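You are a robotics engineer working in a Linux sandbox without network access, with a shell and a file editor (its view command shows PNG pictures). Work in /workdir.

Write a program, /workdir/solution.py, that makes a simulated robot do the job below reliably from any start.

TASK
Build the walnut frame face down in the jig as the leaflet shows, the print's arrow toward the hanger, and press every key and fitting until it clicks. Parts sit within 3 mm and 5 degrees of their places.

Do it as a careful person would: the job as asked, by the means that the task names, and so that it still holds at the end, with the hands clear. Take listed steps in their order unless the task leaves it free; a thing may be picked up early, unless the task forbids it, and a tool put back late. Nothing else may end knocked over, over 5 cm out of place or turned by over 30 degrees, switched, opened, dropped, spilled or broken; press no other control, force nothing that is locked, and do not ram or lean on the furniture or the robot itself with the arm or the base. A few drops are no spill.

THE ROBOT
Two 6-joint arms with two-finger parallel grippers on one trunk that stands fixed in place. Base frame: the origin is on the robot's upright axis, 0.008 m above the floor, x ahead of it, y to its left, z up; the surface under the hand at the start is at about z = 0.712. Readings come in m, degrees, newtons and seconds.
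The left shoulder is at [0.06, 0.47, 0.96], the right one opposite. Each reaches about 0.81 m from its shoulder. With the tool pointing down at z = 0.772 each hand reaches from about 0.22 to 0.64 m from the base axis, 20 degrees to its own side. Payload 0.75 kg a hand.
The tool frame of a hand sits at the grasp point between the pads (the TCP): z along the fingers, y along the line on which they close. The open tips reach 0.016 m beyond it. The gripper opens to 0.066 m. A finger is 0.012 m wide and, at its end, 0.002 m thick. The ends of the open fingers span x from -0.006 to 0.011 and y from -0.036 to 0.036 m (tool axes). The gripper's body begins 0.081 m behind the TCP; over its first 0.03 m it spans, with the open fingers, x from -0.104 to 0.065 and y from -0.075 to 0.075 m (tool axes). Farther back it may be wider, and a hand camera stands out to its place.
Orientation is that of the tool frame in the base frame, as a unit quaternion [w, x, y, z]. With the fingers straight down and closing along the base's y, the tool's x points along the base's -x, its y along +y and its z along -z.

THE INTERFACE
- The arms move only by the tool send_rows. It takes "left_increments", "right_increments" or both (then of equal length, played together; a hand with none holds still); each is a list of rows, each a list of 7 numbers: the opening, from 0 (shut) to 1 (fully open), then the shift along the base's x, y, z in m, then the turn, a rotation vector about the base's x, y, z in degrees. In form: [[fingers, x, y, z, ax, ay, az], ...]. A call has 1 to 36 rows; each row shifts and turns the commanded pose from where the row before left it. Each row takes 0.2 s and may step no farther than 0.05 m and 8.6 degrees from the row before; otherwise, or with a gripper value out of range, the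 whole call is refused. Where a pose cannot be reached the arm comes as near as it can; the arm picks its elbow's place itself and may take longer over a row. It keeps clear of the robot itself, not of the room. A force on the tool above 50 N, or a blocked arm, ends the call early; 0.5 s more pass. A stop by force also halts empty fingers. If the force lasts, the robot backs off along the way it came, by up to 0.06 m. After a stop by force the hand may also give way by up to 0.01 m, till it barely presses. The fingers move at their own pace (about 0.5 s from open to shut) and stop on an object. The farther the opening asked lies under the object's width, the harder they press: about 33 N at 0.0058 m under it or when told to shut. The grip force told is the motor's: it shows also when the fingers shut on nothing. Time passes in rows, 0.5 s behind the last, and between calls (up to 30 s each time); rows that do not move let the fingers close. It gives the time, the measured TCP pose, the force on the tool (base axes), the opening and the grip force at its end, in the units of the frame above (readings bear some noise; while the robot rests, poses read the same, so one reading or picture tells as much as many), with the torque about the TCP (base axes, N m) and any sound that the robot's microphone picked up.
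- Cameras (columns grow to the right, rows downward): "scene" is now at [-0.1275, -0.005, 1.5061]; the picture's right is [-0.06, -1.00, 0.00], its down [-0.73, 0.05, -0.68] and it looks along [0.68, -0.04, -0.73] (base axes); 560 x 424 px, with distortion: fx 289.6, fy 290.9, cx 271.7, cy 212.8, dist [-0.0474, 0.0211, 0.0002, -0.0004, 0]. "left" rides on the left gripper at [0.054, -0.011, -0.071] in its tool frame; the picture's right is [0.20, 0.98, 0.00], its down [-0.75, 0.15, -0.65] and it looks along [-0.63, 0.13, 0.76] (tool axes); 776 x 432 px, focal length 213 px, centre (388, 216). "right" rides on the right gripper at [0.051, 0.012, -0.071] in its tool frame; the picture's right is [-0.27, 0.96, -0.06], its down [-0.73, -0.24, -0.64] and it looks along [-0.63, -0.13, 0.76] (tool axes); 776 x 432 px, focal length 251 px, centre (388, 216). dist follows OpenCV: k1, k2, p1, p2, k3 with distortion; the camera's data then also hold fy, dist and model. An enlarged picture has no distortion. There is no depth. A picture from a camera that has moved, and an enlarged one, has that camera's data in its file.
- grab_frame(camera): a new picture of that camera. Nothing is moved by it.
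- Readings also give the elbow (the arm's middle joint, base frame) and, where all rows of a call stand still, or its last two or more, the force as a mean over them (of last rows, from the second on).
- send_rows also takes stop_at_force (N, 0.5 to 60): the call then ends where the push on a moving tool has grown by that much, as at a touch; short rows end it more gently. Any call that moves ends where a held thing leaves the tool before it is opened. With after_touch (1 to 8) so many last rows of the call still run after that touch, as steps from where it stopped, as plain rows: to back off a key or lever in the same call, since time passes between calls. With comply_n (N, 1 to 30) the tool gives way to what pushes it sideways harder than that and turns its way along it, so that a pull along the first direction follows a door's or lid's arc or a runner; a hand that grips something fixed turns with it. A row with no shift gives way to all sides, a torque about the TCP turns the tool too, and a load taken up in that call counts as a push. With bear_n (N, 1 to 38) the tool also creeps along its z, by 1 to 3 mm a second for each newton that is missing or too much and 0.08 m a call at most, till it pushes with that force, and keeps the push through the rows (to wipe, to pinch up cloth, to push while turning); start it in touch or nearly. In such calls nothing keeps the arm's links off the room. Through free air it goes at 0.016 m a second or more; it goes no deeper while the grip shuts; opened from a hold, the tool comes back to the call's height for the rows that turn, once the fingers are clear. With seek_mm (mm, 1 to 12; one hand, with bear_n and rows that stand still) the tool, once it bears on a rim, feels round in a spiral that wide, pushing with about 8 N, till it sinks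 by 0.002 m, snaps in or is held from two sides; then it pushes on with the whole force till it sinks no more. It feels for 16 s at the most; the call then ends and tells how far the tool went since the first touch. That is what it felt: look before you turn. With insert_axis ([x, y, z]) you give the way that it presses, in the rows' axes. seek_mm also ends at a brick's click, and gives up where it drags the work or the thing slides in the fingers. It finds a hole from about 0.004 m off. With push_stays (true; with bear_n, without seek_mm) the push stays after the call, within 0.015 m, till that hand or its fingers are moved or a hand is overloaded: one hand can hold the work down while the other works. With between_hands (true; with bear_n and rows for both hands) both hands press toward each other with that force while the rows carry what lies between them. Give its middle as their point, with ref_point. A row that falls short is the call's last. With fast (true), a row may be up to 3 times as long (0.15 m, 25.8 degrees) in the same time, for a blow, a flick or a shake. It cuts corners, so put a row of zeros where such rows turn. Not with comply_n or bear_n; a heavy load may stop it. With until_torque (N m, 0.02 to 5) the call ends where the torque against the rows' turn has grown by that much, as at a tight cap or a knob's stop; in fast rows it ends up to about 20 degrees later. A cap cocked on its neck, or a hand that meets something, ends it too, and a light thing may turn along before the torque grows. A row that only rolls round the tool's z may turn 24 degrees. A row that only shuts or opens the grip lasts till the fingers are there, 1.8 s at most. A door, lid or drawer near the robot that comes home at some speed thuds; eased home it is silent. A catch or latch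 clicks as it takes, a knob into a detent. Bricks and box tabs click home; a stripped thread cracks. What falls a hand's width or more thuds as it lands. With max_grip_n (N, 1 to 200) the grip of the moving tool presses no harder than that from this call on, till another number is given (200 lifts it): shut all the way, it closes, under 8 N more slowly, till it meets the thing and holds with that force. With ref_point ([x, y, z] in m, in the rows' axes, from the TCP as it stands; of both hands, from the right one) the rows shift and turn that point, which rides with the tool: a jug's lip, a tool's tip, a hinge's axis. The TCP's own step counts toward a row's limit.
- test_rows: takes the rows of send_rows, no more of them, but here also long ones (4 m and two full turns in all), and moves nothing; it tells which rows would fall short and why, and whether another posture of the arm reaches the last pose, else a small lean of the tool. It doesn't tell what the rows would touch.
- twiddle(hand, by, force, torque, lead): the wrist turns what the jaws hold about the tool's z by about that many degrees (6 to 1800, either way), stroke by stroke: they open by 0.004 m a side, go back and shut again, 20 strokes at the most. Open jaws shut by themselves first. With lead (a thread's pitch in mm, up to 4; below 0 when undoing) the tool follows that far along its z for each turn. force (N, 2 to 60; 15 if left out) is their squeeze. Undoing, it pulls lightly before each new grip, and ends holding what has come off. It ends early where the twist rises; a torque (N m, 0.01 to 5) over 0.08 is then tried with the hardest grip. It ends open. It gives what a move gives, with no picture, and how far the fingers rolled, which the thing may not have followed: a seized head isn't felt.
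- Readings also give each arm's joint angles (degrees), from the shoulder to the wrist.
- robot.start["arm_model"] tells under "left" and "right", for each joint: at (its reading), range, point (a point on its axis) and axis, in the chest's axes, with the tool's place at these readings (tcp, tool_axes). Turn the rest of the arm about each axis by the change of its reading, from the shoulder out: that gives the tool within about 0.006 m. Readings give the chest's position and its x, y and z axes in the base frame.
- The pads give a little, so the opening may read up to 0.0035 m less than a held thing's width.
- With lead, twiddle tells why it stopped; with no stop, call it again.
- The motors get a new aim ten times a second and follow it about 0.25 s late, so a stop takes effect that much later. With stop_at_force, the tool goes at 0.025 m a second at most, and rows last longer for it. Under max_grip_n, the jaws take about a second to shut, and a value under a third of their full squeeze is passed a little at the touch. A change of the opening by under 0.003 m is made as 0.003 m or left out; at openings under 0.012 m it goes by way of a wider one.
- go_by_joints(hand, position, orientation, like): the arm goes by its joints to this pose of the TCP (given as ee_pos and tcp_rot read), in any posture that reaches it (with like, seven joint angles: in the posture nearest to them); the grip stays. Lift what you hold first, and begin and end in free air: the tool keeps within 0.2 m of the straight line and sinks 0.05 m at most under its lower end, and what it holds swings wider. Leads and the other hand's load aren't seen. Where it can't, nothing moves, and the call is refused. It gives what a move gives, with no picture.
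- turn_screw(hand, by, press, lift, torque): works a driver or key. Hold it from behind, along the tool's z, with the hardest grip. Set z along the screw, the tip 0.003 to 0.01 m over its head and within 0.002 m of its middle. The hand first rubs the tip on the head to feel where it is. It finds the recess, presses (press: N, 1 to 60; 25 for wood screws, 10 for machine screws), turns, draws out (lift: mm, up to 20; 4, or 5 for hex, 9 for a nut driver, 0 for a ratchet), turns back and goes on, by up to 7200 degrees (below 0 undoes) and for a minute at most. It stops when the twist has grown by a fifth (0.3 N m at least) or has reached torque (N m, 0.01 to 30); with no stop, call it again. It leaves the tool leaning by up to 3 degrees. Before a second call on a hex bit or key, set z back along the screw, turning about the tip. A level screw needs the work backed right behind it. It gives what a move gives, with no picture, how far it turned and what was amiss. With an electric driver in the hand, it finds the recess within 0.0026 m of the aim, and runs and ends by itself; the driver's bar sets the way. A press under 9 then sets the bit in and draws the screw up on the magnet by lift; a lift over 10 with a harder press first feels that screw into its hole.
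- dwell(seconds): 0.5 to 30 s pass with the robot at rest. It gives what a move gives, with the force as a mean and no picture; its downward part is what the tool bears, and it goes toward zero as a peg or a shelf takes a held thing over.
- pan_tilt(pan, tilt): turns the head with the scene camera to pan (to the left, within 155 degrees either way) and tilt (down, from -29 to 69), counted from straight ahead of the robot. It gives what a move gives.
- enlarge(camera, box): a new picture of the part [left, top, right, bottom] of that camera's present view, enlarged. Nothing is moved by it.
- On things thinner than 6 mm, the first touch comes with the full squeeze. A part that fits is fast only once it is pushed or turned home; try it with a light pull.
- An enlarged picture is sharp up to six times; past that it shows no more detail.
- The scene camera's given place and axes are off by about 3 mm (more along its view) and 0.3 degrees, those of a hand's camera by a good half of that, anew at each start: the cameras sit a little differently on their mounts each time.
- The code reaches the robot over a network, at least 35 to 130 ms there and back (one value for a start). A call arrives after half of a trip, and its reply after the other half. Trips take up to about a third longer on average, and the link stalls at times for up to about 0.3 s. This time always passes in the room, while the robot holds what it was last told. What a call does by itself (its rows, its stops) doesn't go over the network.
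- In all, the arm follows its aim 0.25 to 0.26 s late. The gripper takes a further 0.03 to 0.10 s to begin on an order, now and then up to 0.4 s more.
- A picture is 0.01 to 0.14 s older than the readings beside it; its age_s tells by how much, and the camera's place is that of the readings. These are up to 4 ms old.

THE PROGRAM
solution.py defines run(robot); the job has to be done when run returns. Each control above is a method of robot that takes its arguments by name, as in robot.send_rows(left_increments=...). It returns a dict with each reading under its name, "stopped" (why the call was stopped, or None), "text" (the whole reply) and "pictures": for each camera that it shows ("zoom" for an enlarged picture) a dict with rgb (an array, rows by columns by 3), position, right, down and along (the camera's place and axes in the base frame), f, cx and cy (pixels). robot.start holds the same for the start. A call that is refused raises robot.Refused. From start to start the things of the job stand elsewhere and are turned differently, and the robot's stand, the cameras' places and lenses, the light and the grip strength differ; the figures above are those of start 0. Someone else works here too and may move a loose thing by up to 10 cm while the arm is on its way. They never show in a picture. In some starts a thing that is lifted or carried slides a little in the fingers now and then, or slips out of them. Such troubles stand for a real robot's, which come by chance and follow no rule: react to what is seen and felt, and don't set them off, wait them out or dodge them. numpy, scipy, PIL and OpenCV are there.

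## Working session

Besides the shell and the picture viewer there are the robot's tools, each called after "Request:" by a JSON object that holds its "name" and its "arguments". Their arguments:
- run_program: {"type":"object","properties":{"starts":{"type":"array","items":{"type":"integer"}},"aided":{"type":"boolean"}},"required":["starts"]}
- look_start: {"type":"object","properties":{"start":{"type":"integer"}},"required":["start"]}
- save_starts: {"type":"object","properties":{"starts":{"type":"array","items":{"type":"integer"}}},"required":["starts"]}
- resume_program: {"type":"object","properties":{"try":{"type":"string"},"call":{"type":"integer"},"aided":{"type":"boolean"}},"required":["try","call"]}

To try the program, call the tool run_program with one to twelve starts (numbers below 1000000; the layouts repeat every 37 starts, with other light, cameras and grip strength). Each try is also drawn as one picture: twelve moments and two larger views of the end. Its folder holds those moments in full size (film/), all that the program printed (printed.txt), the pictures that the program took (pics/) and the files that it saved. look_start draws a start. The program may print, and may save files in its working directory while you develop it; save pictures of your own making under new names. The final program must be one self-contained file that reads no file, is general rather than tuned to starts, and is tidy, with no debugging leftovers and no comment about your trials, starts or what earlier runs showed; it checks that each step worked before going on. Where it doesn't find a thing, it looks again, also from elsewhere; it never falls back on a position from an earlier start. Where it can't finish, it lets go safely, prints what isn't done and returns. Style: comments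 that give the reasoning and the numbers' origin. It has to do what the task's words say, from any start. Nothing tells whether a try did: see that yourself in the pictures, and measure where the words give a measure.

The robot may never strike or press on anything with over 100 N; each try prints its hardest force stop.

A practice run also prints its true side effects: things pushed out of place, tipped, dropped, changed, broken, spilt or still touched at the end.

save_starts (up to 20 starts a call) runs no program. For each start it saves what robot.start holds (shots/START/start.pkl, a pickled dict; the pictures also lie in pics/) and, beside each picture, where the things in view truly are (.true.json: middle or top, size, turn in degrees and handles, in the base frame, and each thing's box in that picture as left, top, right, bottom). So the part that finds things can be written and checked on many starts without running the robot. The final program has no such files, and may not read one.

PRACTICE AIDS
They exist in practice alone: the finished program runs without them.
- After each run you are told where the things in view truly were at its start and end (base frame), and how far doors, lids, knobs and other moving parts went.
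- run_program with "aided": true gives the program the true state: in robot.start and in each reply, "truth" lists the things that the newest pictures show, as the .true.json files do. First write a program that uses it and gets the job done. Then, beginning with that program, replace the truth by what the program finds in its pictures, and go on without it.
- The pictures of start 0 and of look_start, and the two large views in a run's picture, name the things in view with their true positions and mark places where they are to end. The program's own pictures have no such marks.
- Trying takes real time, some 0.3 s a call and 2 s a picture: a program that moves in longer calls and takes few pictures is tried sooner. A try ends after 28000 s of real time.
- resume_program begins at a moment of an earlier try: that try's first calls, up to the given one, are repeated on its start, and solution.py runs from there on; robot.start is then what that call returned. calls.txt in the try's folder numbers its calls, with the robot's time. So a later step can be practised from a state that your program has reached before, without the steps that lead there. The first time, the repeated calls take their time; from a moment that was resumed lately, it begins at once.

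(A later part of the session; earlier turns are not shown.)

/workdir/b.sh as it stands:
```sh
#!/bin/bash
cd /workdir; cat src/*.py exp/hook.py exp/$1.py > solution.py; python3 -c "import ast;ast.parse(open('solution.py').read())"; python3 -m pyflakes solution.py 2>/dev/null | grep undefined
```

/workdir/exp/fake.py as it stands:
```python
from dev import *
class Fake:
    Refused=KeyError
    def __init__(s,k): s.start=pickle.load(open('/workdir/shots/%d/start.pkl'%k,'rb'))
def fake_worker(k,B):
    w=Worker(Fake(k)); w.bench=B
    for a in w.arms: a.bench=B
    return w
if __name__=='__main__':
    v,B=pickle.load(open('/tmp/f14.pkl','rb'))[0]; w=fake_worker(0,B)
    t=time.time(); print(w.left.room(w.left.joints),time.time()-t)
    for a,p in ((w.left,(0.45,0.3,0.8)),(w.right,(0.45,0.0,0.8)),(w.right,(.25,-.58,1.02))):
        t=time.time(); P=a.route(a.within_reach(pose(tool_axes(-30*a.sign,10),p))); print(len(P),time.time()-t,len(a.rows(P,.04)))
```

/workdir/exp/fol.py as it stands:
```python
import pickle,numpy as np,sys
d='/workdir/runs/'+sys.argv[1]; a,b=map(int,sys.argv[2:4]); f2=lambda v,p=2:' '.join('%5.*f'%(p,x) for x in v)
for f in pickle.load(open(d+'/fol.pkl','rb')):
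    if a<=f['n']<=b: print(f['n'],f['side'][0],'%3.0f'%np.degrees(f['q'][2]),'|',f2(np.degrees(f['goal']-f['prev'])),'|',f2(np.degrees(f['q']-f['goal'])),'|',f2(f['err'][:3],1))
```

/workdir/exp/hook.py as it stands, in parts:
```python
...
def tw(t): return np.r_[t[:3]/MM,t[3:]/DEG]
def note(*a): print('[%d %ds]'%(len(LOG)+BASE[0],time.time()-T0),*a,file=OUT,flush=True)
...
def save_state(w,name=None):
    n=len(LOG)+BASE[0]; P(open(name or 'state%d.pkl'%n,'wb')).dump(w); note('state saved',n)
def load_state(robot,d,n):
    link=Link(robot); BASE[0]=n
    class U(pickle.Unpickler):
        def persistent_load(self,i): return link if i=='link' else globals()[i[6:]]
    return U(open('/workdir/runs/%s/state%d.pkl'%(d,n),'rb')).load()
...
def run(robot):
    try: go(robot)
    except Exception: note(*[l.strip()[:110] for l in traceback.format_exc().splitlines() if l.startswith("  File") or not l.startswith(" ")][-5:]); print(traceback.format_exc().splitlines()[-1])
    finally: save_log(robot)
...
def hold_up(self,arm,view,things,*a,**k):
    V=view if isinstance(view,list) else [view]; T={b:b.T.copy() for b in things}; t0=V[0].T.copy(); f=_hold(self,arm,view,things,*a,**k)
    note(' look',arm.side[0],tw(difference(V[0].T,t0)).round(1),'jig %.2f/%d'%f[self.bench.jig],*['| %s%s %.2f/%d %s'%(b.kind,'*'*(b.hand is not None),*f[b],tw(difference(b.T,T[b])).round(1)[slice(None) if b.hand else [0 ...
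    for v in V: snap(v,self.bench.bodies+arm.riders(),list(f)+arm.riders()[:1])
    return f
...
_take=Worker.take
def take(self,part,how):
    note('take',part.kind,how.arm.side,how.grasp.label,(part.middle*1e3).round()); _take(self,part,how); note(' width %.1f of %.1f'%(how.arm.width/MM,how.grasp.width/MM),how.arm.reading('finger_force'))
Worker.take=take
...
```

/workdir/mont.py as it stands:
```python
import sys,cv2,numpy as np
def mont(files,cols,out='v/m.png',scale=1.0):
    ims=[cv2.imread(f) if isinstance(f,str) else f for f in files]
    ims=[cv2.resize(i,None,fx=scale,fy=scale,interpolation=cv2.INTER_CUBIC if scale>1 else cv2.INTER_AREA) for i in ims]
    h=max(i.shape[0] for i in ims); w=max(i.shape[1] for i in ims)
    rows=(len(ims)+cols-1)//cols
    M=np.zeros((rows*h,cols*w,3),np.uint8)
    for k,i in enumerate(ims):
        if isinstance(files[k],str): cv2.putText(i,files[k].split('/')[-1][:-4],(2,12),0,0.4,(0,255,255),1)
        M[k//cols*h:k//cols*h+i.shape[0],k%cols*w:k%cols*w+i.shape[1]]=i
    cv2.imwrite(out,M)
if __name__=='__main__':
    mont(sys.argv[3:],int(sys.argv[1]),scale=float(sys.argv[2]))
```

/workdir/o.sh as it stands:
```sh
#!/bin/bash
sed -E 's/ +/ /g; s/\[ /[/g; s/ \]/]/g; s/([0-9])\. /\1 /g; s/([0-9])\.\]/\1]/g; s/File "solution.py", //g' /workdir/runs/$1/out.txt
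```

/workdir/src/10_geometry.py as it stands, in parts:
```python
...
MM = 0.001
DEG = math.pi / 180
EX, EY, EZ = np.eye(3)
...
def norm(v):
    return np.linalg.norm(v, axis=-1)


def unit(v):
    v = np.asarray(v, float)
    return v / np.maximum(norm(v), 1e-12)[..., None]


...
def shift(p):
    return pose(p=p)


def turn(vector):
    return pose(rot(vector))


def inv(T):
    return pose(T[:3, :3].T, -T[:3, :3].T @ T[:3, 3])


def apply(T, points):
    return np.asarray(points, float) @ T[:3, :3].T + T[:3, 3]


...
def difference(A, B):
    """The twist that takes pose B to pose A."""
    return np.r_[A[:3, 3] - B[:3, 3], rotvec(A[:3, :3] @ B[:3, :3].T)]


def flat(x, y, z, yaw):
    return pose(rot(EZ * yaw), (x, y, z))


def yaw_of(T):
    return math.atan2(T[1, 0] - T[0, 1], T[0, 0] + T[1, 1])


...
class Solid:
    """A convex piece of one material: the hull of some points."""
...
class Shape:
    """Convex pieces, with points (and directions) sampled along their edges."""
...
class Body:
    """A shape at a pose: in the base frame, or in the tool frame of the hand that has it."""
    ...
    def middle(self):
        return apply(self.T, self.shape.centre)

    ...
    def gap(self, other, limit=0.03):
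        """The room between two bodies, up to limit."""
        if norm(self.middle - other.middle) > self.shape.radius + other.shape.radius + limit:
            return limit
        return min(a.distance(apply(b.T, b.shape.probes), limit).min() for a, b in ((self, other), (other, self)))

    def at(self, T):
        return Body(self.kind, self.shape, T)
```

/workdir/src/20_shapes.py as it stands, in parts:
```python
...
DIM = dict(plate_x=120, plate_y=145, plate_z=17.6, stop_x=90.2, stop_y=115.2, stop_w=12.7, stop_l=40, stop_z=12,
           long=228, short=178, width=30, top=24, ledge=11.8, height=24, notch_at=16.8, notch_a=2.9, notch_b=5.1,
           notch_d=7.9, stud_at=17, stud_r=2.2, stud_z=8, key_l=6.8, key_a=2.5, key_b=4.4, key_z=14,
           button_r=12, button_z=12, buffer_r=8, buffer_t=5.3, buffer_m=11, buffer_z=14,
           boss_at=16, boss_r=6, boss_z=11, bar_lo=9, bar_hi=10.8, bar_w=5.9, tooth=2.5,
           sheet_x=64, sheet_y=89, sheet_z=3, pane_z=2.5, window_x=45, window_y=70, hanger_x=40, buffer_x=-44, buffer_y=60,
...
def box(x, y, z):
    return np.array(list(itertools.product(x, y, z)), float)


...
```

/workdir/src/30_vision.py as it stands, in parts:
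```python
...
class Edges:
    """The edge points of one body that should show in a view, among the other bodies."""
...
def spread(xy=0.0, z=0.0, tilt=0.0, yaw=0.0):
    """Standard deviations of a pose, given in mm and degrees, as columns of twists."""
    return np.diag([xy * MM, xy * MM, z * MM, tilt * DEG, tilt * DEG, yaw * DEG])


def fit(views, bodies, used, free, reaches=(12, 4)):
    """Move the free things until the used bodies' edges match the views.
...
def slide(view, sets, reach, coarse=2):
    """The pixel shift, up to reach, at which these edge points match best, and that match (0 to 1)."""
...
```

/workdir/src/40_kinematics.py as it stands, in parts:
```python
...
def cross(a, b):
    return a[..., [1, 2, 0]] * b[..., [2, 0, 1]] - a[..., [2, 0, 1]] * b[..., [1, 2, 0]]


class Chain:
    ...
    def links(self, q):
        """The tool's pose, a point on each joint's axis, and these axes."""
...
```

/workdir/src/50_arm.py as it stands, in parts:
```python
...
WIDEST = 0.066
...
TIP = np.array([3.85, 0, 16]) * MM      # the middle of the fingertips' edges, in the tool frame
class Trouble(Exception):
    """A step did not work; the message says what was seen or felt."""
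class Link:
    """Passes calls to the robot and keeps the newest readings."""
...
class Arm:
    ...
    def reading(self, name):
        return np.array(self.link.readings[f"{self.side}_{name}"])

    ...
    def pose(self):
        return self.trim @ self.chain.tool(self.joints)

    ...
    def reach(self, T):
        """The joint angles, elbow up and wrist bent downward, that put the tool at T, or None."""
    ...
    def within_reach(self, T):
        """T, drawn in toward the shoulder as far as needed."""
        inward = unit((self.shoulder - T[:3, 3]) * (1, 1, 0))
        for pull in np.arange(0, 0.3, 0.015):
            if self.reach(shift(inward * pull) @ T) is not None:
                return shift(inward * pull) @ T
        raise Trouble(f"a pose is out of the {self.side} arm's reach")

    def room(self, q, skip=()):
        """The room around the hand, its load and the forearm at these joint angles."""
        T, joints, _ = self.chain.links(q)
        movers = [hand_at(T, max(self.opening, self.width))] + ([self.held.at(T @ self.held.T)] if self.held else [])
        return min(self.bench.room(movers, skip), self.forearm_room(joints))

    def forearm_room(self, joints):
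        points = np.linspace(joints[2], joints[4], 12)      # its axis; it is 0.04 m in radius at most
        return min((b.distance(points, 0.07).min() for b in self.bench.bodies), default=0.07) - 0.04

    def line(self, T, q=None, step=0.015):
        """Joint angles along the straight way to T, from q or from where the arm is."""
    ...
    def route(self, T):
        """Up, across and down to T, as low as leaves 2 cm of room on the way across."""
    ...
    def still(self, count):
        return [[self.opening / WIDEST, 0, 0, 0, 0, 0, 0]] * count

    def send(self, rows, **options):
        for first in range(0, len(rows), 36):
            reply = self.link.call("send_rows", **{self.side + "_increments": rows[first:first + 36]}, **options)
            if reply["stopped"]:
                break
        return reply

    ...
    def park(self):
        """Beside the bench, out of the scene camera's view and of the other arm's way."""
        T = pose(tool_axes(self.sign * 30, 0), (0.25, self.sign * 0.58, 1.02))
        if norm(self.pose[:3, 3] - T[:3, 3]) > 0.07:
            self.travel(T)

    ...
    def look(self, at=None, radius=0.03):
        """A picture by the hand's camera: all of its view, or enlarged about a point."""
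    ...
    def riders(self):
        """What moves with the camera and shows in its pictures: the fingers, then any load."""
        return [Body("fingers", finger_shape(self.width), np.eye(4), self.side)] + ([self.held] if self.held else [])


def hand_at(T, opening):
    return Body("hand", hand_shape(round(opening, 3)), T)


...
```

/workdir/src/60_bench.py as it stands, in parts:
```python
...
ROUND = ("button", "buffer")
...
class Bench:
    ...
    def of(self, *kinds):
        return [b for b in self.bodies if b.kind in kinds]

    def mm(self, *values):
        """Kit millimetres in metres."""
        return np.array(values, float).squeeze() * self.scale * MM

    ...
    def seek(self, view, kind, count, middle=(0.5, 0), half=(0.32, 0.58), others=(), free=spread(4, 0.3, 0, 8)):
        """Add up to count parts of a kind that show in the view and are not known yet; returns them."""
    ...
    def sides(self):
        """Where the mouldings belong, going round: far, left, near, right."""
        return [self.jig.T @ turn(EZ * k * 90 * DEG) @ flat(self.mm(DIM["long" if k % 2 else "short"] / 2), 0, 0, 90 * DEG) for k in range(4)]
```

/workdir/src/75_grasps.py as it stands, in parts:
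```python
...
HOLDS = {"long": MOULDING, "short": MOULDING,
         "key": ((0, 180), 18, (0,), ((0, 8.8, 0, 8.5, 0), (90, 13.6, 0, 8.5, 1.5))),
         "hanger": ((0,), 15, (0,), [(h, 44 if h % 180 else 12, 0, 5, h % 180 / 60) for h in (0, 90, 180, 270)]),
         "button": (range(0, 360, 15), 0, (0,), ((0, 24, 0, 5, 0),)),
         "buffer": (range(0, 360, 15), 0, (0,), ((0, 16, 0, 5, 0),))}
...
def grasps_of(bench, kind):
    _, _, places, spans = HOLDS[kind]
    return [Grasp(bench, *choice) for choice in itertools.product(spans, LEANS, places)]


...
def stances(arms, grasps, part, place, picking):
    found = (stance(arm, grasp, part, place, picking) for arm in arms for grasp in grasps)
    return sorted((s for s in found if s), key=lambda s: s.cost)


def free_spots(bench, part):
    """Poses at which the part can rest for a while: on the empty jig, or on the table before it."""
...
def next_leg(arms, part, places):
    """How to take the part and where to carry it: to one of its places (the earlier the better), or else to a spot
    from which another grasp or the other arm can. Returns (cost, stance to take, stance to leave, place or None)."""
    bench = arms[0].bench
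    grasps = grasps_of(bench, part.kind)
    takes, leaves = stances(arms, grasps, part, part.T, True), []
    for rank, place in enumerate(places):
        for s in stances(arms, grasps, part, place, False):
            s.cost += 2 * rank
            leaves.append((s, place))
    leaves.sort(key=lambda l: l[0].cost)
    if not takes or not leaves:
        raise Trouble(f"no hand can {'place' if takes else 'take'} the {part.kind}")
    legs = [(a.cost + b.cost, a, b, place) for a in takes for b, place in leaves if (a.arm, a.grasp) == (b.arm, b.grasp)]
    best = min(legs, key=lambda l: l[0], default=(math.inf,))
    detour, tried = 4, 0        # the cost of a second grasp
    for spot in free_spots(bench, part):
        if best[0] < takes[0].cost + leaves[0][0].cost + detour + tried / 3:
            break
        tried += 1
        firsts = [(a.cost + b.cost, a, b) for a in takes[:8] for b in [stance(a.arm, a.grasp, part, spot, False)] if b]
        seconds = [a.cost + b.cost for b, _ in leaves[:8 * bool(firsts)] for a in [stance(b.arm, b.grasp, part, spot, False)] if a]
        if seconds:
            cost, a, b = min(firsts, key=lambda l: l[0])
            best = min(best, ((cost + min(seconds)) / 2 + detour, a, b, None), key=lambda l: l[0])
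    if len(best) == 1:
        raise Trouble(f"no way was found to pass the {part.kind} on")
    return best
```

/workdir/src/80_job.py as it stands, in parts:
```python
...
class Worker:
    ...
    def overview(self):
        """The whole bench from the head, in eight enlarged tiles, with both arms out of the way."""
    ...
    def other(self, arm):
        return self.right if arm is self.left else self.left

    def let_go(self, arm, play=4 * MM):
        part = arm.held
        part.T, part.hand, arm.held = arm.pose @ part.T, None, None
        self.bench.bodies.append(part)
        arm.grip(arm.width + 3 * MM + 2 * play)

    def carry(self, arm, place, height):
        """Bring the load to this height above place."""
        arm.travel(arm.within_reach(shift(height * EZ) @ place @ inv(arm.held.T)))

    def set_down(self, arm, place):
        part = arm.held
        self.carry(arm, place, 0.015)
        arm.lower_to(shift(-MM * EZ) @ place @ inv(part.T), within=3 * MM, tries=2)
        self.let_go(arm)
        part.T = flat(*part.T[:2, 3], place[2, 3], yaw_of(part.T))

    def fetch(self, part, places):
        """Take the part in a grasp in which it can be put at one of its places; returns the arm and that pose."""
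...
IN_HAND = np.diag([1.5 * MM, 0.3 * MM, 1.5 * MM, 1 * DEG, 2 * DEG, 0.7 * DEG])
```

View /workdir/v/m.png

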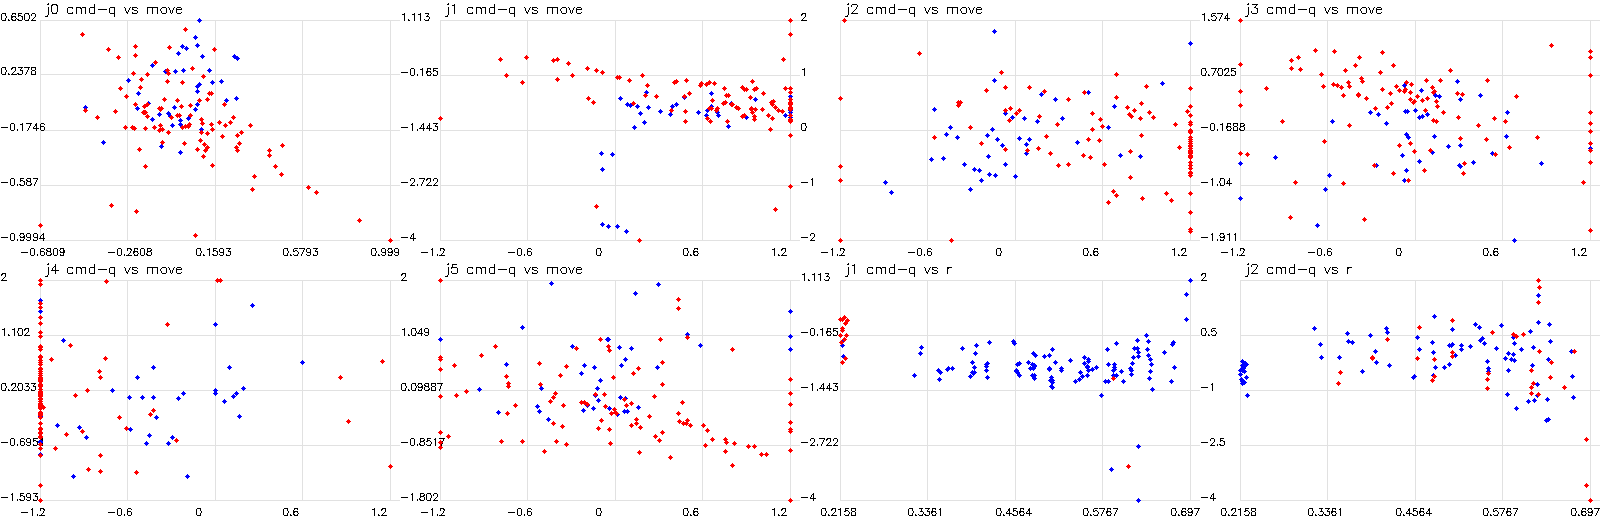

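```bash
cd /workdir
./rep <<'EOF'
@@@ 50
    SAG = np.radians([0, 1.5, 0.37, 0, 0, 0])
===
    SAG = np.radians([0, 1.5, 0.37, 0, 0, 0])
    STIFFNESS = np.array([4.3, 4.3, 4.3, 2.5, 2.5, 2.5]) / DEG      # N m for each radian held off the command
@@@ 50
        self.command = self.joints - self.SAG
        self.opening = WIDEST
===
        self.command, self.samples = self.joints - self.SAG, 0
        self.opening = WIDEST
@@@ 50
    def follow(self, path, step=0.04):
...
    def miss(self, T, point):
===
    def follow(self, path, push=None, step=0.04):
        """Move the joints through path, leading each by its play so that it comes to rest on the goal.
        With push (N, base axes) the tool is taken to be in touch with something, and bears on it so."""
        before, command, commands = self.joints, self.command, []
        load = 0 if push is None else self.jacobian(TIP)[:3].T @ push / self.STIFFNESS
        for goal in path:
            # A joint that is within 0.2 mm of its goal is best left well inside its play.
            way = np.sign(goal - before) * (np.abs(goal - before) > np.radians([0.02, 0.02, 0.03, 0.06, 0.06, 0.3]))
            way[1] = way[1] or (0.75 if push is None else 1)
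            lead = way * self.PLAY - self.SAG + load
            if np.abs(before + lead - command).max() > DEG:
                commands.append(command + 0.9 * (before + lead - command))      # first take up the play
            command, before = goal + lead, goal
            commands.append(command)
        rows = self.rows(commands, step)
        reply = self.send(rows + self.still(1))
        if reply["stopped"] or "out of reach" in reply["text"]:
            self.command, self.samples = self.joints - self.SAG, 0
            raise Trouble(f"the {self.side} arm was stopped: {reply['stopped'] or 'out of reach'}")
        if push is None:
            # What is missed is partly jitter, and partly stays at this posture: take the mean over the moves.
            self.samples = 1 if len(rows) > 8 else self.samples + 1
            missed = np.clip(before - self.joints, -4 * DEG, 4 * DEG) * (1, way[1] == 1, 1, 1, 1, 1)
            self.command = self.command - missed / min(self.samples + 0.3, 3)
        return reply

    def travel(self, T):
        self.trim = np.eye(4)
        self.follow(self.route(T))

    def straight(self, T, push=None, step=0.015):
        return self.follow(self.line(T, step=step), push)

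    def jacobian(self, point):
        here, J = self.chain.jacobian(self.joints)
        J[:3] += cross(J[3:].T, here[:3, :3] @ point).T
        return J

    def miss(self, T, point):
@@@ 50
    def nudge(self, T, point, weights=(1 / 0.2, 1 / 0.2, 1, 1 / 0.6, 1 / 0.6, 1 / 0.3)):
...
    def rise(self, height):
===
    def small_step(self, twist, point):
        """The joints' turns for a small move, which gives up some tilt and height rather than cross the shoulder's play."""
        W = 1 / np.diag(spread(0.2, 0.6, 0.6, 0.25))
        A, b = np.r_[self.jacobian(point) * W[:, None], np.eye(6) / (1.5 * DEG)], np.r_[W * twist, np.zeros(6)]
        step = np.linalg.lstsq(A, b)[0]
        if step[1] < 0 or twist[2] >= 0:
            step = np.insert(np.linalg.lstsq(np.delete(A, 1, 1), b)[0], 1, 0)
        return step

    def lower_to(self, T, point=TIP, within=1.5 * MM, tries=2):
        """Come down on T through free air; returns what is still missed."""
        self.straight(T)
        for _ in range(tries):
            miss = self.miss(T, point)
            if norm(miss[:2]) < within and miss[2] > -1.5 * MM:
                break
            self.follow([self.joints + self.small_step(miss, point)])
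        return self.miss(T, point)

    def rub(self, offsets, force, point=TIP):
        """Bear down with this force and slide through these level offsets from where the tool is."""
        q = self.joints
        return self.follow([q + self.small_step(np.r_[offset[:2], 0, 0, 0, 0], point) for offset in offsets], -force * EZ)

    def rise(self, height):
@@@ 60
        return min(gaps + [m.gap(b) for m in movers for b in self.bodies if b not in skip])
===
        return min(gaps + [m.gap(b) for m in movers for b in self.bodies + [self.platform] if b not in skip])
@@@ 60
        self.jig = self.rack = None
===
        self.jig = self.rack = None
        # The robot's own deck, with the margin that the arms keep from it.
        self.platform = Body("platform", Shape([Solid(box((0, 0.205), (-0.65, 0.65), (0.7, 0.855)), "unknown")], 0.01), np.eye(4))
@@@ 60
slide(view, [Edges(view, body, [body])], reach
===
slide(view, [Edges(view, body, bodies if others else [body])], reach
@@@ 75
    spots = [(x, y, bench.table) for x in (0.33
...
            yield T
===
    spots = [(x, y, -DIM["plate_z"]) for x in (-160, -190) for y in (0, 50, -50, 100, -100)]
    spots += [(x, y, -DIM["plate_z"]) for x in (-120, -60) for y in (210, -210, 280)]
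    if part.kind in ("long", "short"):
        spots = [(x, y, 0) for x in (-20, 0) for y in (0, 25, -25)] + spots
    for spot, yaw in itertools.product(spots, yaws):
        T = bench.jig.T @ flat(*bench.mm(*spot), yaw * DEG) @ shift(-part.shape.centre * (1, 1, 0))
        there, lifted = part.at(T), part.at(shift(8 * MM * EZ) @ T)
        on_table = apply(inv(bench.jig.T) @ T, part.shape.corners)[:, 0].min() > -0.225      # its edge is 0.235 m from the jig's middle
        if on_table and lifted.gap(bench.jig) > 7 * MM and all(there.gap(b) > 0.012 for b in bench.bodies if b not in (part, bench.jig)):
            yield T
@@@ 80
        arm.lower_to(shift(-MM * EZ) @ place @ inv(part.T), within=3 * MM, tries=2)
===
        arm.straight(place @ inv(part.T), -2 * EZ, 0.008)
@@@ 80
    def lay_moulding(self, part, seat):
...
        return arm
===
    def lay_moulding(self, part, seat):
        """The stops leave it about 1 mm all round, less than the arm can aim for, so it is rubbed into place."""
        bench = self.bench
        edge = shift(bench.mm(0, DIM["width"], 0))
        rolled = [seat @ edge @ turn(-EX * angle * DEG) @ inv(edge) for angle in (0, 8, 16)]
        arm, place = self.fetch(part, rolled if part.kind == "long" else rolled[:1])
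        # A long one comes down inside its place, clear of the stops; a short one outside, clear of the long ones.
        along, aside = seat[:3, 0], seat[:3, 1] * (4 * MM if part.kind == "long" else -2.5 * MM)
        self.carry(arm, shift(aside) @ place, bench.mm(DIM["stop_z" if part.kind == "long" else "height"]) + 0.012)
        self.hold_up(arm, arm.look(), {part: IN_HAND, **{m: spread(0.7, 0, 0, 0.3) for m in self.frame.values()}})
        arm.lower_to(shift(aside + EZ * (bench.mm(DIM["stop_z"]) + 4 * MM)) @ place @ inv(part.T), tries=0)
        if part.kind == "short":
            arm.straight(shift(EZ * bench.mm(DIM["stop_z"] - 2)) @ place @ inv(part.T), -EZ)
        for swing in (0, 3, 4.5, 6):
            goal, point = place @ inv(part.T), apply(part.T, bench.mm(0, 15, 0))
            if swing:
                miss = arm.miss(goal, point)[:3] + (0.5 * aside if part.kind == "long" else seat[:3, 1] * swing * 0.3 * MM)
                arm.rub([miss + along * k * swing * MM for k in (0.5, 1, 0, -1, 0)], 3, point)
            if arm.miss(goal, point)[2] > -bench.mm(DIM["stop_z"] - 2.5) or (part.kind == "long" and not swing):
                arm.straight(shift(0.5 * aside * (part.kind == "long")) @ goal, -2 * EZ, 0.008)
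            self.hold_up(arm, arm.look(), {part: IN_HAND, **{m: spread(0.7, 0, 0, 0.3) for m in self.frame.values()}})
            ends = apply(inv(place) @ arm.pose @ part.T, [part.shape.high * (1, 0, 0), part.shape.high * (-1, 0, 0)])
            note("ends", ends[:, 2] / MM, tw(arm.miss(place @ inv(part.T), point)), arm.reading("force"))
            if ends[:, 2].max() < 6 * MM:
                break
        else:
            raise Trouble("a moulding did not go down between the stops")
        goal = place @ inv(part.T)
        arm.straight(shift(-0.4 * aside * (part.kind == "long")) @ goal, -EZ)
        note("final", tw(arm.miss(goal, point)), arm.reading("force"))
        self.let_go(arm)
        part.T = flat(*part.T[:2, 3], seat[2, 3], yaw_of(part.T))
        return arm
EOF
sed -i 's/except Exception: note(\*\[l.strip()\[:110\] for l in traceback.format_exc().splitlines() if l.startswith("  File") or not l.startswith(" ")\]\[-5:\])/except Exception: note(*[l.strip()[:140] for l in traceback.format_exc().splitlines() if l.startswith("  File") or not l.startswith(" ")][-5:])/' exp/hook.py; ./b.sh e9
```

```text
(no output)
```

Request:
{"name": "run_program", "arguments": {"starts": [3,7], "aided": true}}

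```text
start 3: the program ran to its end; ended at 169 s after 78 calls; force stops 0; side effects: none; picture: runs/013_start3/film.png
truly, at the start (base frame, m): long moulding middle [0.52, 0.273, 0.733], turned -176.0 degrees; short moulding middle [0.519, 0.132, 0.733], turned -166.0 degrees; long moulding middle [0.438, 0.362, 0.733], turned -2.0 degrees; short moulding middle [0.426, 0.205, 0.733], turned 167.0 degrees; acrylic pane middle [0.444, -0.356, 0.789], turned -95.0 degrees; window mount middle [0.484, -0.359, 0.789], turned -95.0 degrees; red pickup print middle [0.524, -0.363, 0.789], turned -95.0 degrees; studded backing board middle [0.561, -0.367, 0.789], turned -95.0 degrees; dovetail key middle [0.331, -0.032, 0.724], turned -120.0 degrees; retaining button middle [0.366, -0.227, 0.723], turned -159.0 degrees; dovetail key middle [0.327, -0.352, 0.724], turned -51.0 degrees; retaining button middle [0.332, 0.306, 0.723], turned 120.0 degrees; dovetail key middle [0.284, -0.234, 0.724], turned 28.0 degrees; retaining button middle [0.247, -0.428, 0.723], turned 59.0 degrees; dovetail key middle [0.293, -0.04, 0.724], turned -124.0 degrees; sawtooth hanger middle [0.322, 0.152, 0.722], turned -8.0 degrees
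truly, at the end (base frame, m): long moulding middle [0.402, -0.051, 0.751], turned -96.0 degrees; short moulding middle [0.519, 0.132, 0.733], turned -166.0 degrees; long moulding middle [0.547, -0.064, 0.751], turned 85.0 degrees; short moulding middle [0.426, 0.205, 0.733], turned 167.0 degrees; acrylic pane middle [0.444, -0.356, 0.789], turned -95.0 degrees; window mount middle [0.484, -0.359, 0.789], turned -95.0 degrees; red pickup print middle [0.524, -0.363, 0.789], turned -95.0 degrees; studded backing board middle [0.561, -0.367, 0.789], turned -95.0 degrees; dovetail key middle [0.331, -0.032, 0.724], turned -120.0 degrees; retaining button middle [0.366, -0.227, 0.723], turned -159.0 degrees; dovetail key middle [0.327, -0.352, 0.724], turned -51.0 degrees; retaining button middle [0.332, 0.306, 0.723], turned 120.0 degrees; retaining button middle [0.247, -0.428, 0.723], turned 59.0 degrees; dovetail key middle [0.293, -0.04, 0.724], turned -124.0 degrees; sawtooth hanger middle [0.322, 0.152, 0.722], turned -8.0 degrees; wall buffer middle [0.261, -0.379, 0.724], turned -166.0 degrees
<run_path>.Trouble: no way was found to pass the short on

start 7: the program ran to its end; ended at 248 s after 101 calls; force stops 0; side effects: none; picture: runs/013_start7/film.png
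truly, at the start (base frame, m): long moulding middle [0.521, 0.158, 0.733], turned 2.0 degrees; short moulding middle [0.478, 0.28, 0.733], turned -2.0 degrees; long moulding middle [0.463, 0.379, 0.733], turned 42.0 degrees; short moulding middle [0.453, 0.21, 0.733], turned 179.0 degrees; acrylic pane middle [0.487, -0.363, 0.79], turned -88.0 degrees; window mount middle [0.527, -0.361, 0.79], turned -88.0 degrees; red pickup print middle [0.568, -0.359, 0.79], turned -88.0 degrees; studded backing board middle [0.605, -0.358, 0.79], turned -88.0 degrees; dovetail key middle [0.325, 0.119, 0.724], turned 118.0 degrees; retaining button middle [0.284, -0.194, 0.723], turned 100.0 degrees; dovetail key middle [0.492, -0.232, 0.724], turned -150.0 degrees; retaining button middle [0.288, 0.363, 0.723], turned -9.0 degrees; dovetail key middle [0.26, 0.002, 0.724], turned 148.0 degrees; retaining button middle [0.42, -0.466, 0.723], turned -75.0 degrees; dovetail key middle [0.356, -0.304, 0.724], turned 105.0 degrees; retaining button middle [0.386, -0.398, 0.723], turned -109.0 degrees
truly, at the end (base frame, m): long moulding middle [0.402, -0.066, 0.752], turned -88.0 degrees; short moulding middle [0.333, -0.133, 0.733], turned 93.0 degrees; long moulding middle [0.552, -0.059, 0.752], turned 92.0 degrees; short moulding middle [0.453, 0.21, 0.733], turned 179.0 degrees; acrylic pane middle [0.487, -0.363, 0.79], turned -88.0 degrees; window mount middle [0.527, -0.361, 0.79], turned -88.0 degrees; red pickup print middle [0.568, -0.359, 0.79], turned -88.0 degrees; studded backing board middle [0.605, -0.358, 0.79], turned -88.0 degrees; dovetail key middle [0.325, 0.119, 0.724], turned 118.0 degrees; retaining button middle [0.284, -0.194, 0.723], turned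 100.0 degrees; retaining button middle [0.288, 0.363, 0.723], turned -9.0 degrees; dovetail key middle [0.26, 0.002, 0.724], turned 148.0 degrees; retaining button middle [0.42, -0.466, 0.723], turned -75.0 degrees; dovetail key middle [0.356, -0.304, 0.724], turned 105.0 degrees; retaining button middle [0.386, -0.398, 0.723], turned -109.0 degrees; sawtooth hanger middle [0.377, 0.149, 0.723], turned -72.0 degrees
<run_path>.Trouble: the short is not where it was seen
```

```bash
cd /workdir && for k in 3 7; do ./o.sh 013_start$k | grep -v -E "look|state|width"; done
```

```text
[49 78s] take long left (0, -34, 45, 17) [433 363 736]
[53 83s] lower 1 [-1.1 0.5 0.1 0 0 0.2] [-10 2.3 3.3]
[57 90s] lower 1 [0.9 -1.7 5.2 -0.2 -0.1 -0.1] [9 -8 -4.4]
[59 92s] ends [1.29 -1.6] [3.23 -0.18 0.87 -0.72 -0.75 -0.4] [-7.8 5.1 5.6]
[60 93s] final [-1.38 1.67 -0.25 -0.02 -0.15 0.02] [-9.4 7.3 4.7]
[61 94s] held at [0.23 -1.57 0 0 0 -0.02]
[63 95s] FRAME [-0.64 0.04 0.25]
[63 99s] take long left (180, -19, 0, 6.5) [514 274 736]
[68 105s] lower 2 [0.7 -0.9 1.6 -0 -0.3 0.1] [-3.1 1.1 0.7]
[72 111s] lower 1 [1.4 -2.3 3.2 -0.4 -0.3 0.1] [-7.5 10.3 0.7]
[74 112s] ends [0.21 1.09] [-0.68 -0.12 -0.63 -0.23 -0.06 0.07] [0.9 1 3.3]
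[75 113s] final [-0.8 -0.27 -0.15 0.03 0.16 -0.06] [8.6 -6.9 0]
[76 114s] held at [0.79 0.26 0 0 0 0.06]
[78 115s] FRAME [-0.63 -0.13 0.24] [0.7 -0.39 -0.1]
[78 118s] line 1591, in go line 1488, in lay_moulding line 1471, in fetch line 1371, in next_leg <run_path>.Trouble: no way was found to pass the short on
[49 79s] take long left (0, -10, 0, 6.5) [463 377 736]
[53 84s] lower 1 [-0.7 -0.1 1.3 -0 0.1 -0.3] [-4.6 0.6 2.1]
[57 96s] take long right (180, -27, -25, 6.5) [316 -71 736]
[63 104s] lower 1 [-0.6 0.5 0.5 0 0.4 0.1] [-3.1 -3.2 2.7]
[67 111s] lower 1 [-2.1 -2.7 -2.4 -0.3 0.3 -0.2] [-8 -4.9 1.5]
[69 113s] ends [0.93 0.54] [-0.69 -0.49 -0.73 -0.1 -0 -0.02] [-4.6 -1.5 2.9]
[70 114s] final [-0.92 -0.83 -0.56 -0.12 -0.14 -0.16] [-14.2 -7.4 5.8]
[71 115s] held at [0.92 0.87 0 0 0 0.16]
[73 116s] FRAME [0.45 0.2 -0]
[73 119s] take long left (180, -27, 0, 6.5) [521 156 736]
[78 128s] lower 1 [0.6 0.3 0.4 0.1 0.1 0.3] [-3.5 3.4 2.8]
[83 140s] lower 1 [-1.1 -0.8 2.6 0 -0.1 -0.1] [-5.3 7.4 0.6]
[85 142s] ends [0.58 -0.45] [-0.02 -0.9 -0.01 0.27 -0.19 -0.37] [0.2 2.1 5.7]
[86 143s] final [0.92 -0.12 -0.14 -0.14 -0.19 0.03] [-5.4 6.8 1.5]
[87 144s] held at [-0.92 0.13 0 0 0 -0.03]
[89 145s] FRAME [1.1 0.45 0.08] [-0.64 -0.53 -0.06]
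[89 147s] take short left (0, -19, 0, 6.5) [477 277 736]
[94 152s] lower 2 [0.1 -0.7 -0.3 -0.1 -0.1 0.2] [-4.6 2.4 1.7]
[98 164s] take short right (0, 0, 0, 6.5) [318 -70 736]
[101 173s] line 1488, in lay_moulding line 1474, in fetch line 1580, in take line 1428, in take <run_path>.Trouble: the short is not where it was seen
```

```bash
cd /workdir && cat >> exp/fake.py <<'EOF'
def offline(d,n):
    link=Link(Fake(0)); L=pickle.load(open('/workdir/runs/%s/log.pkl'%d,'rb')); link.readings=[l for l in L if l['n']==n][0]['last']
    class U(pickle.Unpickler):
        def persistent_load(self,i): return link if i=='link' else globals()[i[6:]]
    return U(open('/workdir/runs/%s/state%d.pkl'%(d,n),'rb')).load()
EOF
cat > exp/f20.py <<'EOF'
from fake import *
w=offline('013_start3',78); B=w.bench; p=max(B.of('short'),key=lambda b:b.middle[1]); G=grasps_of(B,'short')
f=lambda S:[(s.arm.side[0],s.grasp.label,round(s.cost,1)) for s in S[:5]]
print(f(stances(w.arms,G,p,p.T,True))); print(f(stances(w.arms,G,p,B.sides()[3],False)))
for T in free_spots(B,p): print((apply(inv(B.jig.T)@T,p.shape.centre)*1e3).round(),round(yaw_of(inv(B.jig.T)@T)/DEG),end='; ')
EOF
python3 exp/f20.py; python3 mont.py 2 0.7 runs/013_start7/pics/*_right.png
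```

```text
[('l', (180, 0, 0, 6.5), np.float64(0.0)), ('l', (180, -10, 0, 6.5), np.float64(0.1)), ('l', (180, 10, 0, 6.5), np.float64(0.3)), ('l', (180, -19, 0, 6.5), np.float64(0.4)), ('l', (180, 0, -25, 6.5), np.float64(0.5))]
[('r', (0, 0, 0, 6.5), np.float64(0.0)), ('r', (0, -10, 0, 6.5), np.float64(0.2)), ('r', (0, 10, 0, 6.5), np.float64(0.3)), ('r', (180, -10, 0, 6.5), np.float64(0.3)), ('r', (180, 0, 0, 6.5), np.float64(0.4))]
[-20.  -0.  16.] 90; [-20.  -0.  16.] -90; [-20.  25.  16.] 90; [-20.  25.  16.] -90; [-20. -25.  16.] 90; [-20. -25.  16.] -90; [ 0.  0. 16.] 90; [-0.  0. 16.] -90; [ 0. 25. 16.] 90; [-0. 25. 16.] -90; [  0. -25.  16.] 90; [  0. -25.  16.] -90; [-120.  280.   -2.] 0; [-120.  280.   -2.] 30; [-120.  280.   -2.] 90; [-120.  280.   -2.] 180; [-120.  280.   -2.] -150; [-120.  280.   -2.] -90; [-120.  280.   -2.] -30; [-60. 280.  -2.] 0; [-60. 280.  -2.] 30; [-60. 280.  -2.] 60; [-60. 280.  -2.] 150; [-60. 280.  -2.] 180; [-60. 280.  -2.] -150; [-60. 280.  -2.] -120; [-60. 280.  -2.] -90; 
```

```bash
cd /workdir && ./rep <<'EOF'
@@@ 75
class Stance:
...
def free_spots(bench, part):
===
class Stance:
    """An arm's tool at the pose T, in a grasp of a part that is then at place."""

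    def __init__(self, arm, grasp, part, place, T, cost):
        self.arm, self.grasp, self.part, self.place, self.T = arm, grasp, part, place, T
        # A stretched arm is soft and steers badly; at 0.606 m from the shoulder, the wrist is at its end.
        stretch = math.dist(T[:3, 3] - 0.2 * T[:3, 2], arm.chain.points[1])
        self.cost = cost + grasp.cost + (max(0, stretch - 0.52) / 0.037) ** 2 if stretch < 0.598 else math.inf

    @functools.cached_property
    def play(self):
        """How far each finger can stand off the part; 0 if the stance is not possible, with 6 mm of reach in hand."""
        arm, q = self.arm, self.arm.reach(self.T)
        if q is None or abs(q[5]) > 160 * DEG or arm.reach(shift(6 * MM * unit(self.T[:3, 3] - arm.shoulder)) @ self.T) is None:
            return 0
        for play in (7 * MM, 3 * MM) if arm.forearm_room(arm.chain.links(q)[1]) > 5 * MM else ():
            hands = (hand_at(shift(h * EZ) @ self.T, self.grasp.width + 2 * play) for h in (0, 0.02))
            if all(arm.bench.room([hand], skip=[self.part]) > 1.5 * MM for hand in hands):
                return play
        return 0


def stances(arms, grasps, part, places, twists=(0,)):
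    """For each arm and grasp, the stances that are within reach, cheapest first. Later places cost more."""
    found = {}
    for arm, grasp in itertools.product(arms, grasps):
        pinch, options = shift(apply(grasp.T, TIP)), []
        for (rank, place), yaw, twist in itertools.product(enumerate(places), HOLDS[part.kind][0], twists):
            there = place @ turn(EZ * yaw * DEG)
            T = there @ pinch @ turn(EZ * twist * DEG) @ inv(pinch) @ grasp.T if twist else there @ grasp.T
            options.append(Stance(arm, grasp, part, there, T, 2 * rank + 3 * bool(twist)))
        found[arm, grasp] = sorted((s for s in options if s.cost < math.inf), key=lambda s: s.cost)
    return found


def best_pair(takes, leaves, limit=math.inf):
    """(cost, stance, stance) for taking and leaving with one arm and grasp; only (limit,) if none costs less."""
    best = (limit,)
    both = [(a, leaves[key]) for key, a in takes.items() if a and leaves[key]]
    for firsts, seconds in sorted(both, key=lambda pair: pair[0][0].cost + pair[1][0].cost):
        a = next((s for s in firsts if s.cost + seconds[0].cost < best[0] and s.play), None)
        b = a and next((s for s in seconds if s.cost + a.cost < best[0] and s.play), None)
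        if b:
            best = min(best, (a.cost + b.cost + (a.play < 5 * MM), a, b), key=lambda pair: pair[0])
    return best


def free_spots(bench, part):
@@@ 75
def next_leg(arms, part, places):
...
$
===
def next_leg(arms, part, places):
    """How to take the part and where to carry it: to one of its places, or else to a spot from which another
    grasp or the other arm can. Returns the cost, the stances to take and to leave it, and whether it is then there."""
    bench, twist = arms[0].bench, HOLDS[part.kind][1]
    grasps = grasps_of(bench, part.kind)
    takes, leaves = stances(arms, grasps, part, [part.T], {0, twist, -twist}), stances(arms, grasps, part, places)
    least = [best_pair(s, s)[0] / 2 for s in (takes, leaves)]
    if math.inf in least:
        raise Trouble(f"no hand can {'take' if least[0] == math.inf else 'place'} the {part.kind}")
    best, detour = (*best_pair(takes, leaves), True), 4.0       # the cost of a second grasp
    for spot in free_spots(bench, part):
        if best[0] < sum(least) + detour:
            break
        between = stances(arms, grasps, part, [spot])
        first = best_pair(takes, between, best[0] - detour - least[1])
        second = best_pair(between, leaves, best[0] - detour - first[0]) if first[1:] else ()
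        if second[1:]:
            best = (first[0] + second[0] + detour, *first[1:], False)
        detour += 0.05      # the spots come in the order of preference
    if len(best) < 4:
        raise Trouble(f"no way was found to pass the {part.kind} on")
    return best
@@@ 80
    def take(self, part, how):
...
        arm.opening = how.grasp.width + 2 * how.play
===
    def find_again(self, part, arm):
        """Find a part that is not where it was: by this hand's camera, or else by the others."""
        if part in self.bench.bodies:
            self.bench.bodies.remove(part)
        found = self.bench.seek(arm.look(), part.kind, 1, arm.pose[:2, 3], (0.25, 0.25), arm.riders()) or self.search(part.kind, 1)
        part.T, part.hand = found[0].T, None
        self.bench.bodies[self.bench.bodies.index(found[0])] = part

    def search(self, kind, count):
        view = self.overview()
        fit([view], self.bench.bodies, [self.bench.jig], [([view], spread(10, 10, 0.5, 0.5))], (20, 8, 3))
        found = self.bench.seek(view, kind, count)
        if len(found) < count:
            raise Trouble(f"a {kind} was not found")
        return found

    def take(self, part, how):
        """Close the fingers on the part; returns False if it is not there any more."""
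        part.T = how.place
        arm, relative = how.arm, inv(part.T) @ how.T
        self.other(arm).park()
        arm.opening = min(WIDEST, how.grasp.width + 0.03)
        arm.travel(arm.within_reach(shift(EZ * (part.shape.high[2] + 0.015)) @ how.T))
        if not self.spot(arm, part):
            return False
        if part.kind in ROUND:
            part.T[:3, :3] = how.place[:3, :3]
        arm.opening = how.grasp.width + 2 * how.play
@@@ 80
@ inside, arm.side, part
===
@ inside, arm.side, part
        return True
@@@ 80
            _, taking, leaving, place = next_leg(self.arms, part, places)
...
            self.set_down(taking.arm, goal)
===
            _, taking, leaving, arrives = next_leg(self.arms, part, places)
            if not self.take(part, taking):
                self.find_again(part, taking.arm)
            elif arrives:
                return taking.arm, leaving.place
            else:
                self.set_down(taking.arm, leaving.place)
@@@ exp/hook.py
_take(self,part,how); note(' width %.1f of %.1f'%(how.arm.width/MM,how.grasp.width/MM),how.arm.reading('finger_force'))
===
r=_take(self,part,how); note(' width %.1f of %.1f'%(how.arm.width/MM,how.grasp.width/MM) if r else 'NOT THERE',how.arm.reading('finger_force')); return r
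@@@ exp/f17.py
p.T=b.T@inv(b.grasp.T)
            if place is not None: break
===
p.T=b.place
            if place: break
EOF
python3 exp/f17.py 3 6 | sed -E 's/(buf):[^ ]* //g'; cat > exp/e9.py <<'EOF'
def go(robot):
    w=load_state(robot,'013_start3',78); B=w.bench; S=B.sides()
    for i in (3,1):
        part=min([b for b in B.of('short' if i%2 else 'long') if b not in w.frame.values()],key=lambda b:-b.middle[1])
        arm=w.lay_moulding(part,S[i]); note('held at',tw(difference(part.T,S[i]))); w.frame[i]=part
        arm.rise(0.05); w.hold_up(arm,arm.look(),{m:spread(1.5,0,0,0.7) for m in w.frame.values()})
        note('FRAME',*[tw(difference(m.T,S[k]))[[0,1,5]] for k,m in w.frame.items()]); save_state(w)
EOF
./b.sh e9; sed -n '76,80p' runs/013_start3/calls.txt | cut -c1-100
```

```text
76 167.3 s send_rows
77 168.8 s send_rows
78 168.9 s grab_frameTraceback (most recent call last):
  File "/workdir/exp/f17.py", line 16, in <module>
    for i in (0,2,3,1): do('short' if i%2 else 'long',S[i])
                        ~~^^^^^^^^^^^^^^^^^^^^^^^^^^^^^^^^^
  File "/workdir/exp/f17.py", line 10, in do
    try: c,a,b,place=next_leg(w.arms,p,[P]+([P@shift(B.mm(0,30,0))@turn(-EX*a*DEG)@shift(B.mm(0,-30,0)) for a in(8,16)] if kind=='long' else []))
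                     ~~~~~~~~^^^^^^^^^^^^^^^^^^^^^^^^^^^^^^^^^^^^^^^^^^^^^^^^^^^^^^^^^^^^^^^^^^^^^^^^^^^^^^^^^^^^^^^^^^^^^^^^^^^^^^^^^^^^^^^^^^^^
  File "/workdir/src/75_grasps.py", line 101, in next_leg
    least = [best_pair(s, s)[0] / 2 for s in (takes, leaves)]
             ~~~~~~~~~^^^^^^
  File "/workdir/src/75_grasps.py", line 73, in best_pair
    a = next((s for s in firsts if s.cost + seconds[0].cost < best[0] and s.play), None)
  File "/workdir/src/75_grasps.py", line 73, in <genexpr>
    a = next((s for s in firsts if s.cost + seconds[0].cost < best[0] and s.play), None)
                                                                          ^^^^^^
    val = self.func(instance)
  File "/workdir/src/75_grasps.py", line 50, in play
    if all(arm.bench.room([hand], skip=[self.part]) > 1.5 * MM for hand in hands):
       ~~~^^^^^^^^^^^^^^^^^^^^^^^^^^^^^^^^^^^^^^^^^^^^^^^^^^^^^^^^^^^^^^^^^^^^^^^
  File "/workdir/src/75_grasps.py", line 50, in <genexpr>
    if all(arm.bench.room([hand], skip=[self.part]) > 1.5 * MM for hand in hands):
           ~~~~~~~~~~~~~~^^^^^^^^^^^^^^^^^^^^^^^^^^
  File "/workdir/src/60_bench.py", line 87, in room
    return min(gaps + [m.gap(b) for m in movers for b in self.bodies + [self.platform] if b not in skip])
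                                                                        ^^^^^^^^^^^^^
AttributeError: 'Bench' object has no attribute 'platform'
```

Request:
{"name": "resume_program", "arguments": {"try": "013_start3", "call": 78, "aided": true}}

```text
start 3: the program ran to its end; ended at 219 s after 15 calls; force stops 0; side effects: none; picture: runs/014_start3/film.png
truly, at the start (base frame, m): long moulding middle [0.52, 0.273, 0.733], turned -176.0 degrees; short moulding middle [0.519, 0.132, 0.733], turned -166.0 degrees; long moulding middle [0.438, 0.362, 0.733], turned -2.0 degrees; short moulding middle [0.426, 0.205, 0.733], turned 167.0 degrees; acrylic pane middle [0.444, -0.356, 0.789], turned -95.0 degrees; window mount middle [0.484, -0.359, 0.789], turned -95.0 degrees; red pickup print middle [0.524, -0.363, 0.789], turned -95.0 degrees; studded backing board middle [0.561, -0.367, 0.789], turned -95.0 degrees; dovetail key middle [0.331, -0.032, 0.724], turned -120.0 degrees; retaining button middle [0.366, -0.227, 0.723], turned -159.0 degrees; dovetail key middle [0.327, -0.352, 0.724], turned -51.0 degrees; retaining button middle [0.332, 0.306, 0.723], turned 120.0 degrees; dovetail key middle [0.284, -0.234, 0.724], turned 28.0 degrees; retaining button middle [0.247, -0.428, 0.723], turned 59.0 degrees; dovetail key middle [0.293, -0.04, 0.724], turned -124.0 degrees; sawtooth hanger middle [0.322, 0.152, 0.722], turned -8.0 degrees
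truly, at the end (base frame, m): long moulding middle [0.402, -0.051, 0.751], turned -96.0 degrees; short moulding middle [0.519, 0.132, 0.733], turned -166.0 degrees; long moulding middle [0.547, -0.064, 0.751], turned 85.0 degrees; short moulding middle [0.455, -0.029, 0.751], turned 85.0 degrees; acrylic pane middle [0.444, -0.356, 0.789], turned -95.0 degrees; window mount middle [0.484, -0.359, 0.789], turned -95.0 degrees; red pickup print middle [0.524, -0.363, 0.789], turned -95.0 degrees; studded backing board middle [0.561, -0.367, 0.789], turned -95.0 degrees; retaining button middle [0.366, -0.227, 0.723], turned -159.0 degrees; retaining button middle [0.332, 0.306, 0.723], turned 120.0 degrees; dovetail key middle [0.284, -0.234, 0.724], turned 28.0 degrees; retaining button middle [0.247, -0.428, 0.723], turned 59.0 degrees; sawtooth hanger middle [0.322, 0.152, 0.722], turned -8.0 degrees; wall buffer middle [0.261, -0.379, 0.724], turned -166.0 degrees; wall buffer middle [0.298, -0.457, 0.724], turned -49.0 degrees; label middle [0.493, 0.534, 0.792], turned -95.0 degrees
KeyError: 'scene'
```

```bash
cd /workdir; ls -t runs | head -1; ./o.sh $(ls -t runs | head -1) | grep -v -E "look|width"
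```

```text
014_start3
[78 94s] take short left (0, -27, 0, 6.5) [420 206 736]
[83 101s] lower 1 [0.8 -1 1.2 -0.2 -0.2 -0.1] [-2.8 2.1 2.4]
[88 117s] take short right (180, -19, 0, 6.5) [448 -28 753]
[91 125s] NOT THERE 0.1
[93 129s] line 1502, in fetch line 1436, in find_again line 1441, in search line 1398, in overview KeyError: 'scene'
```

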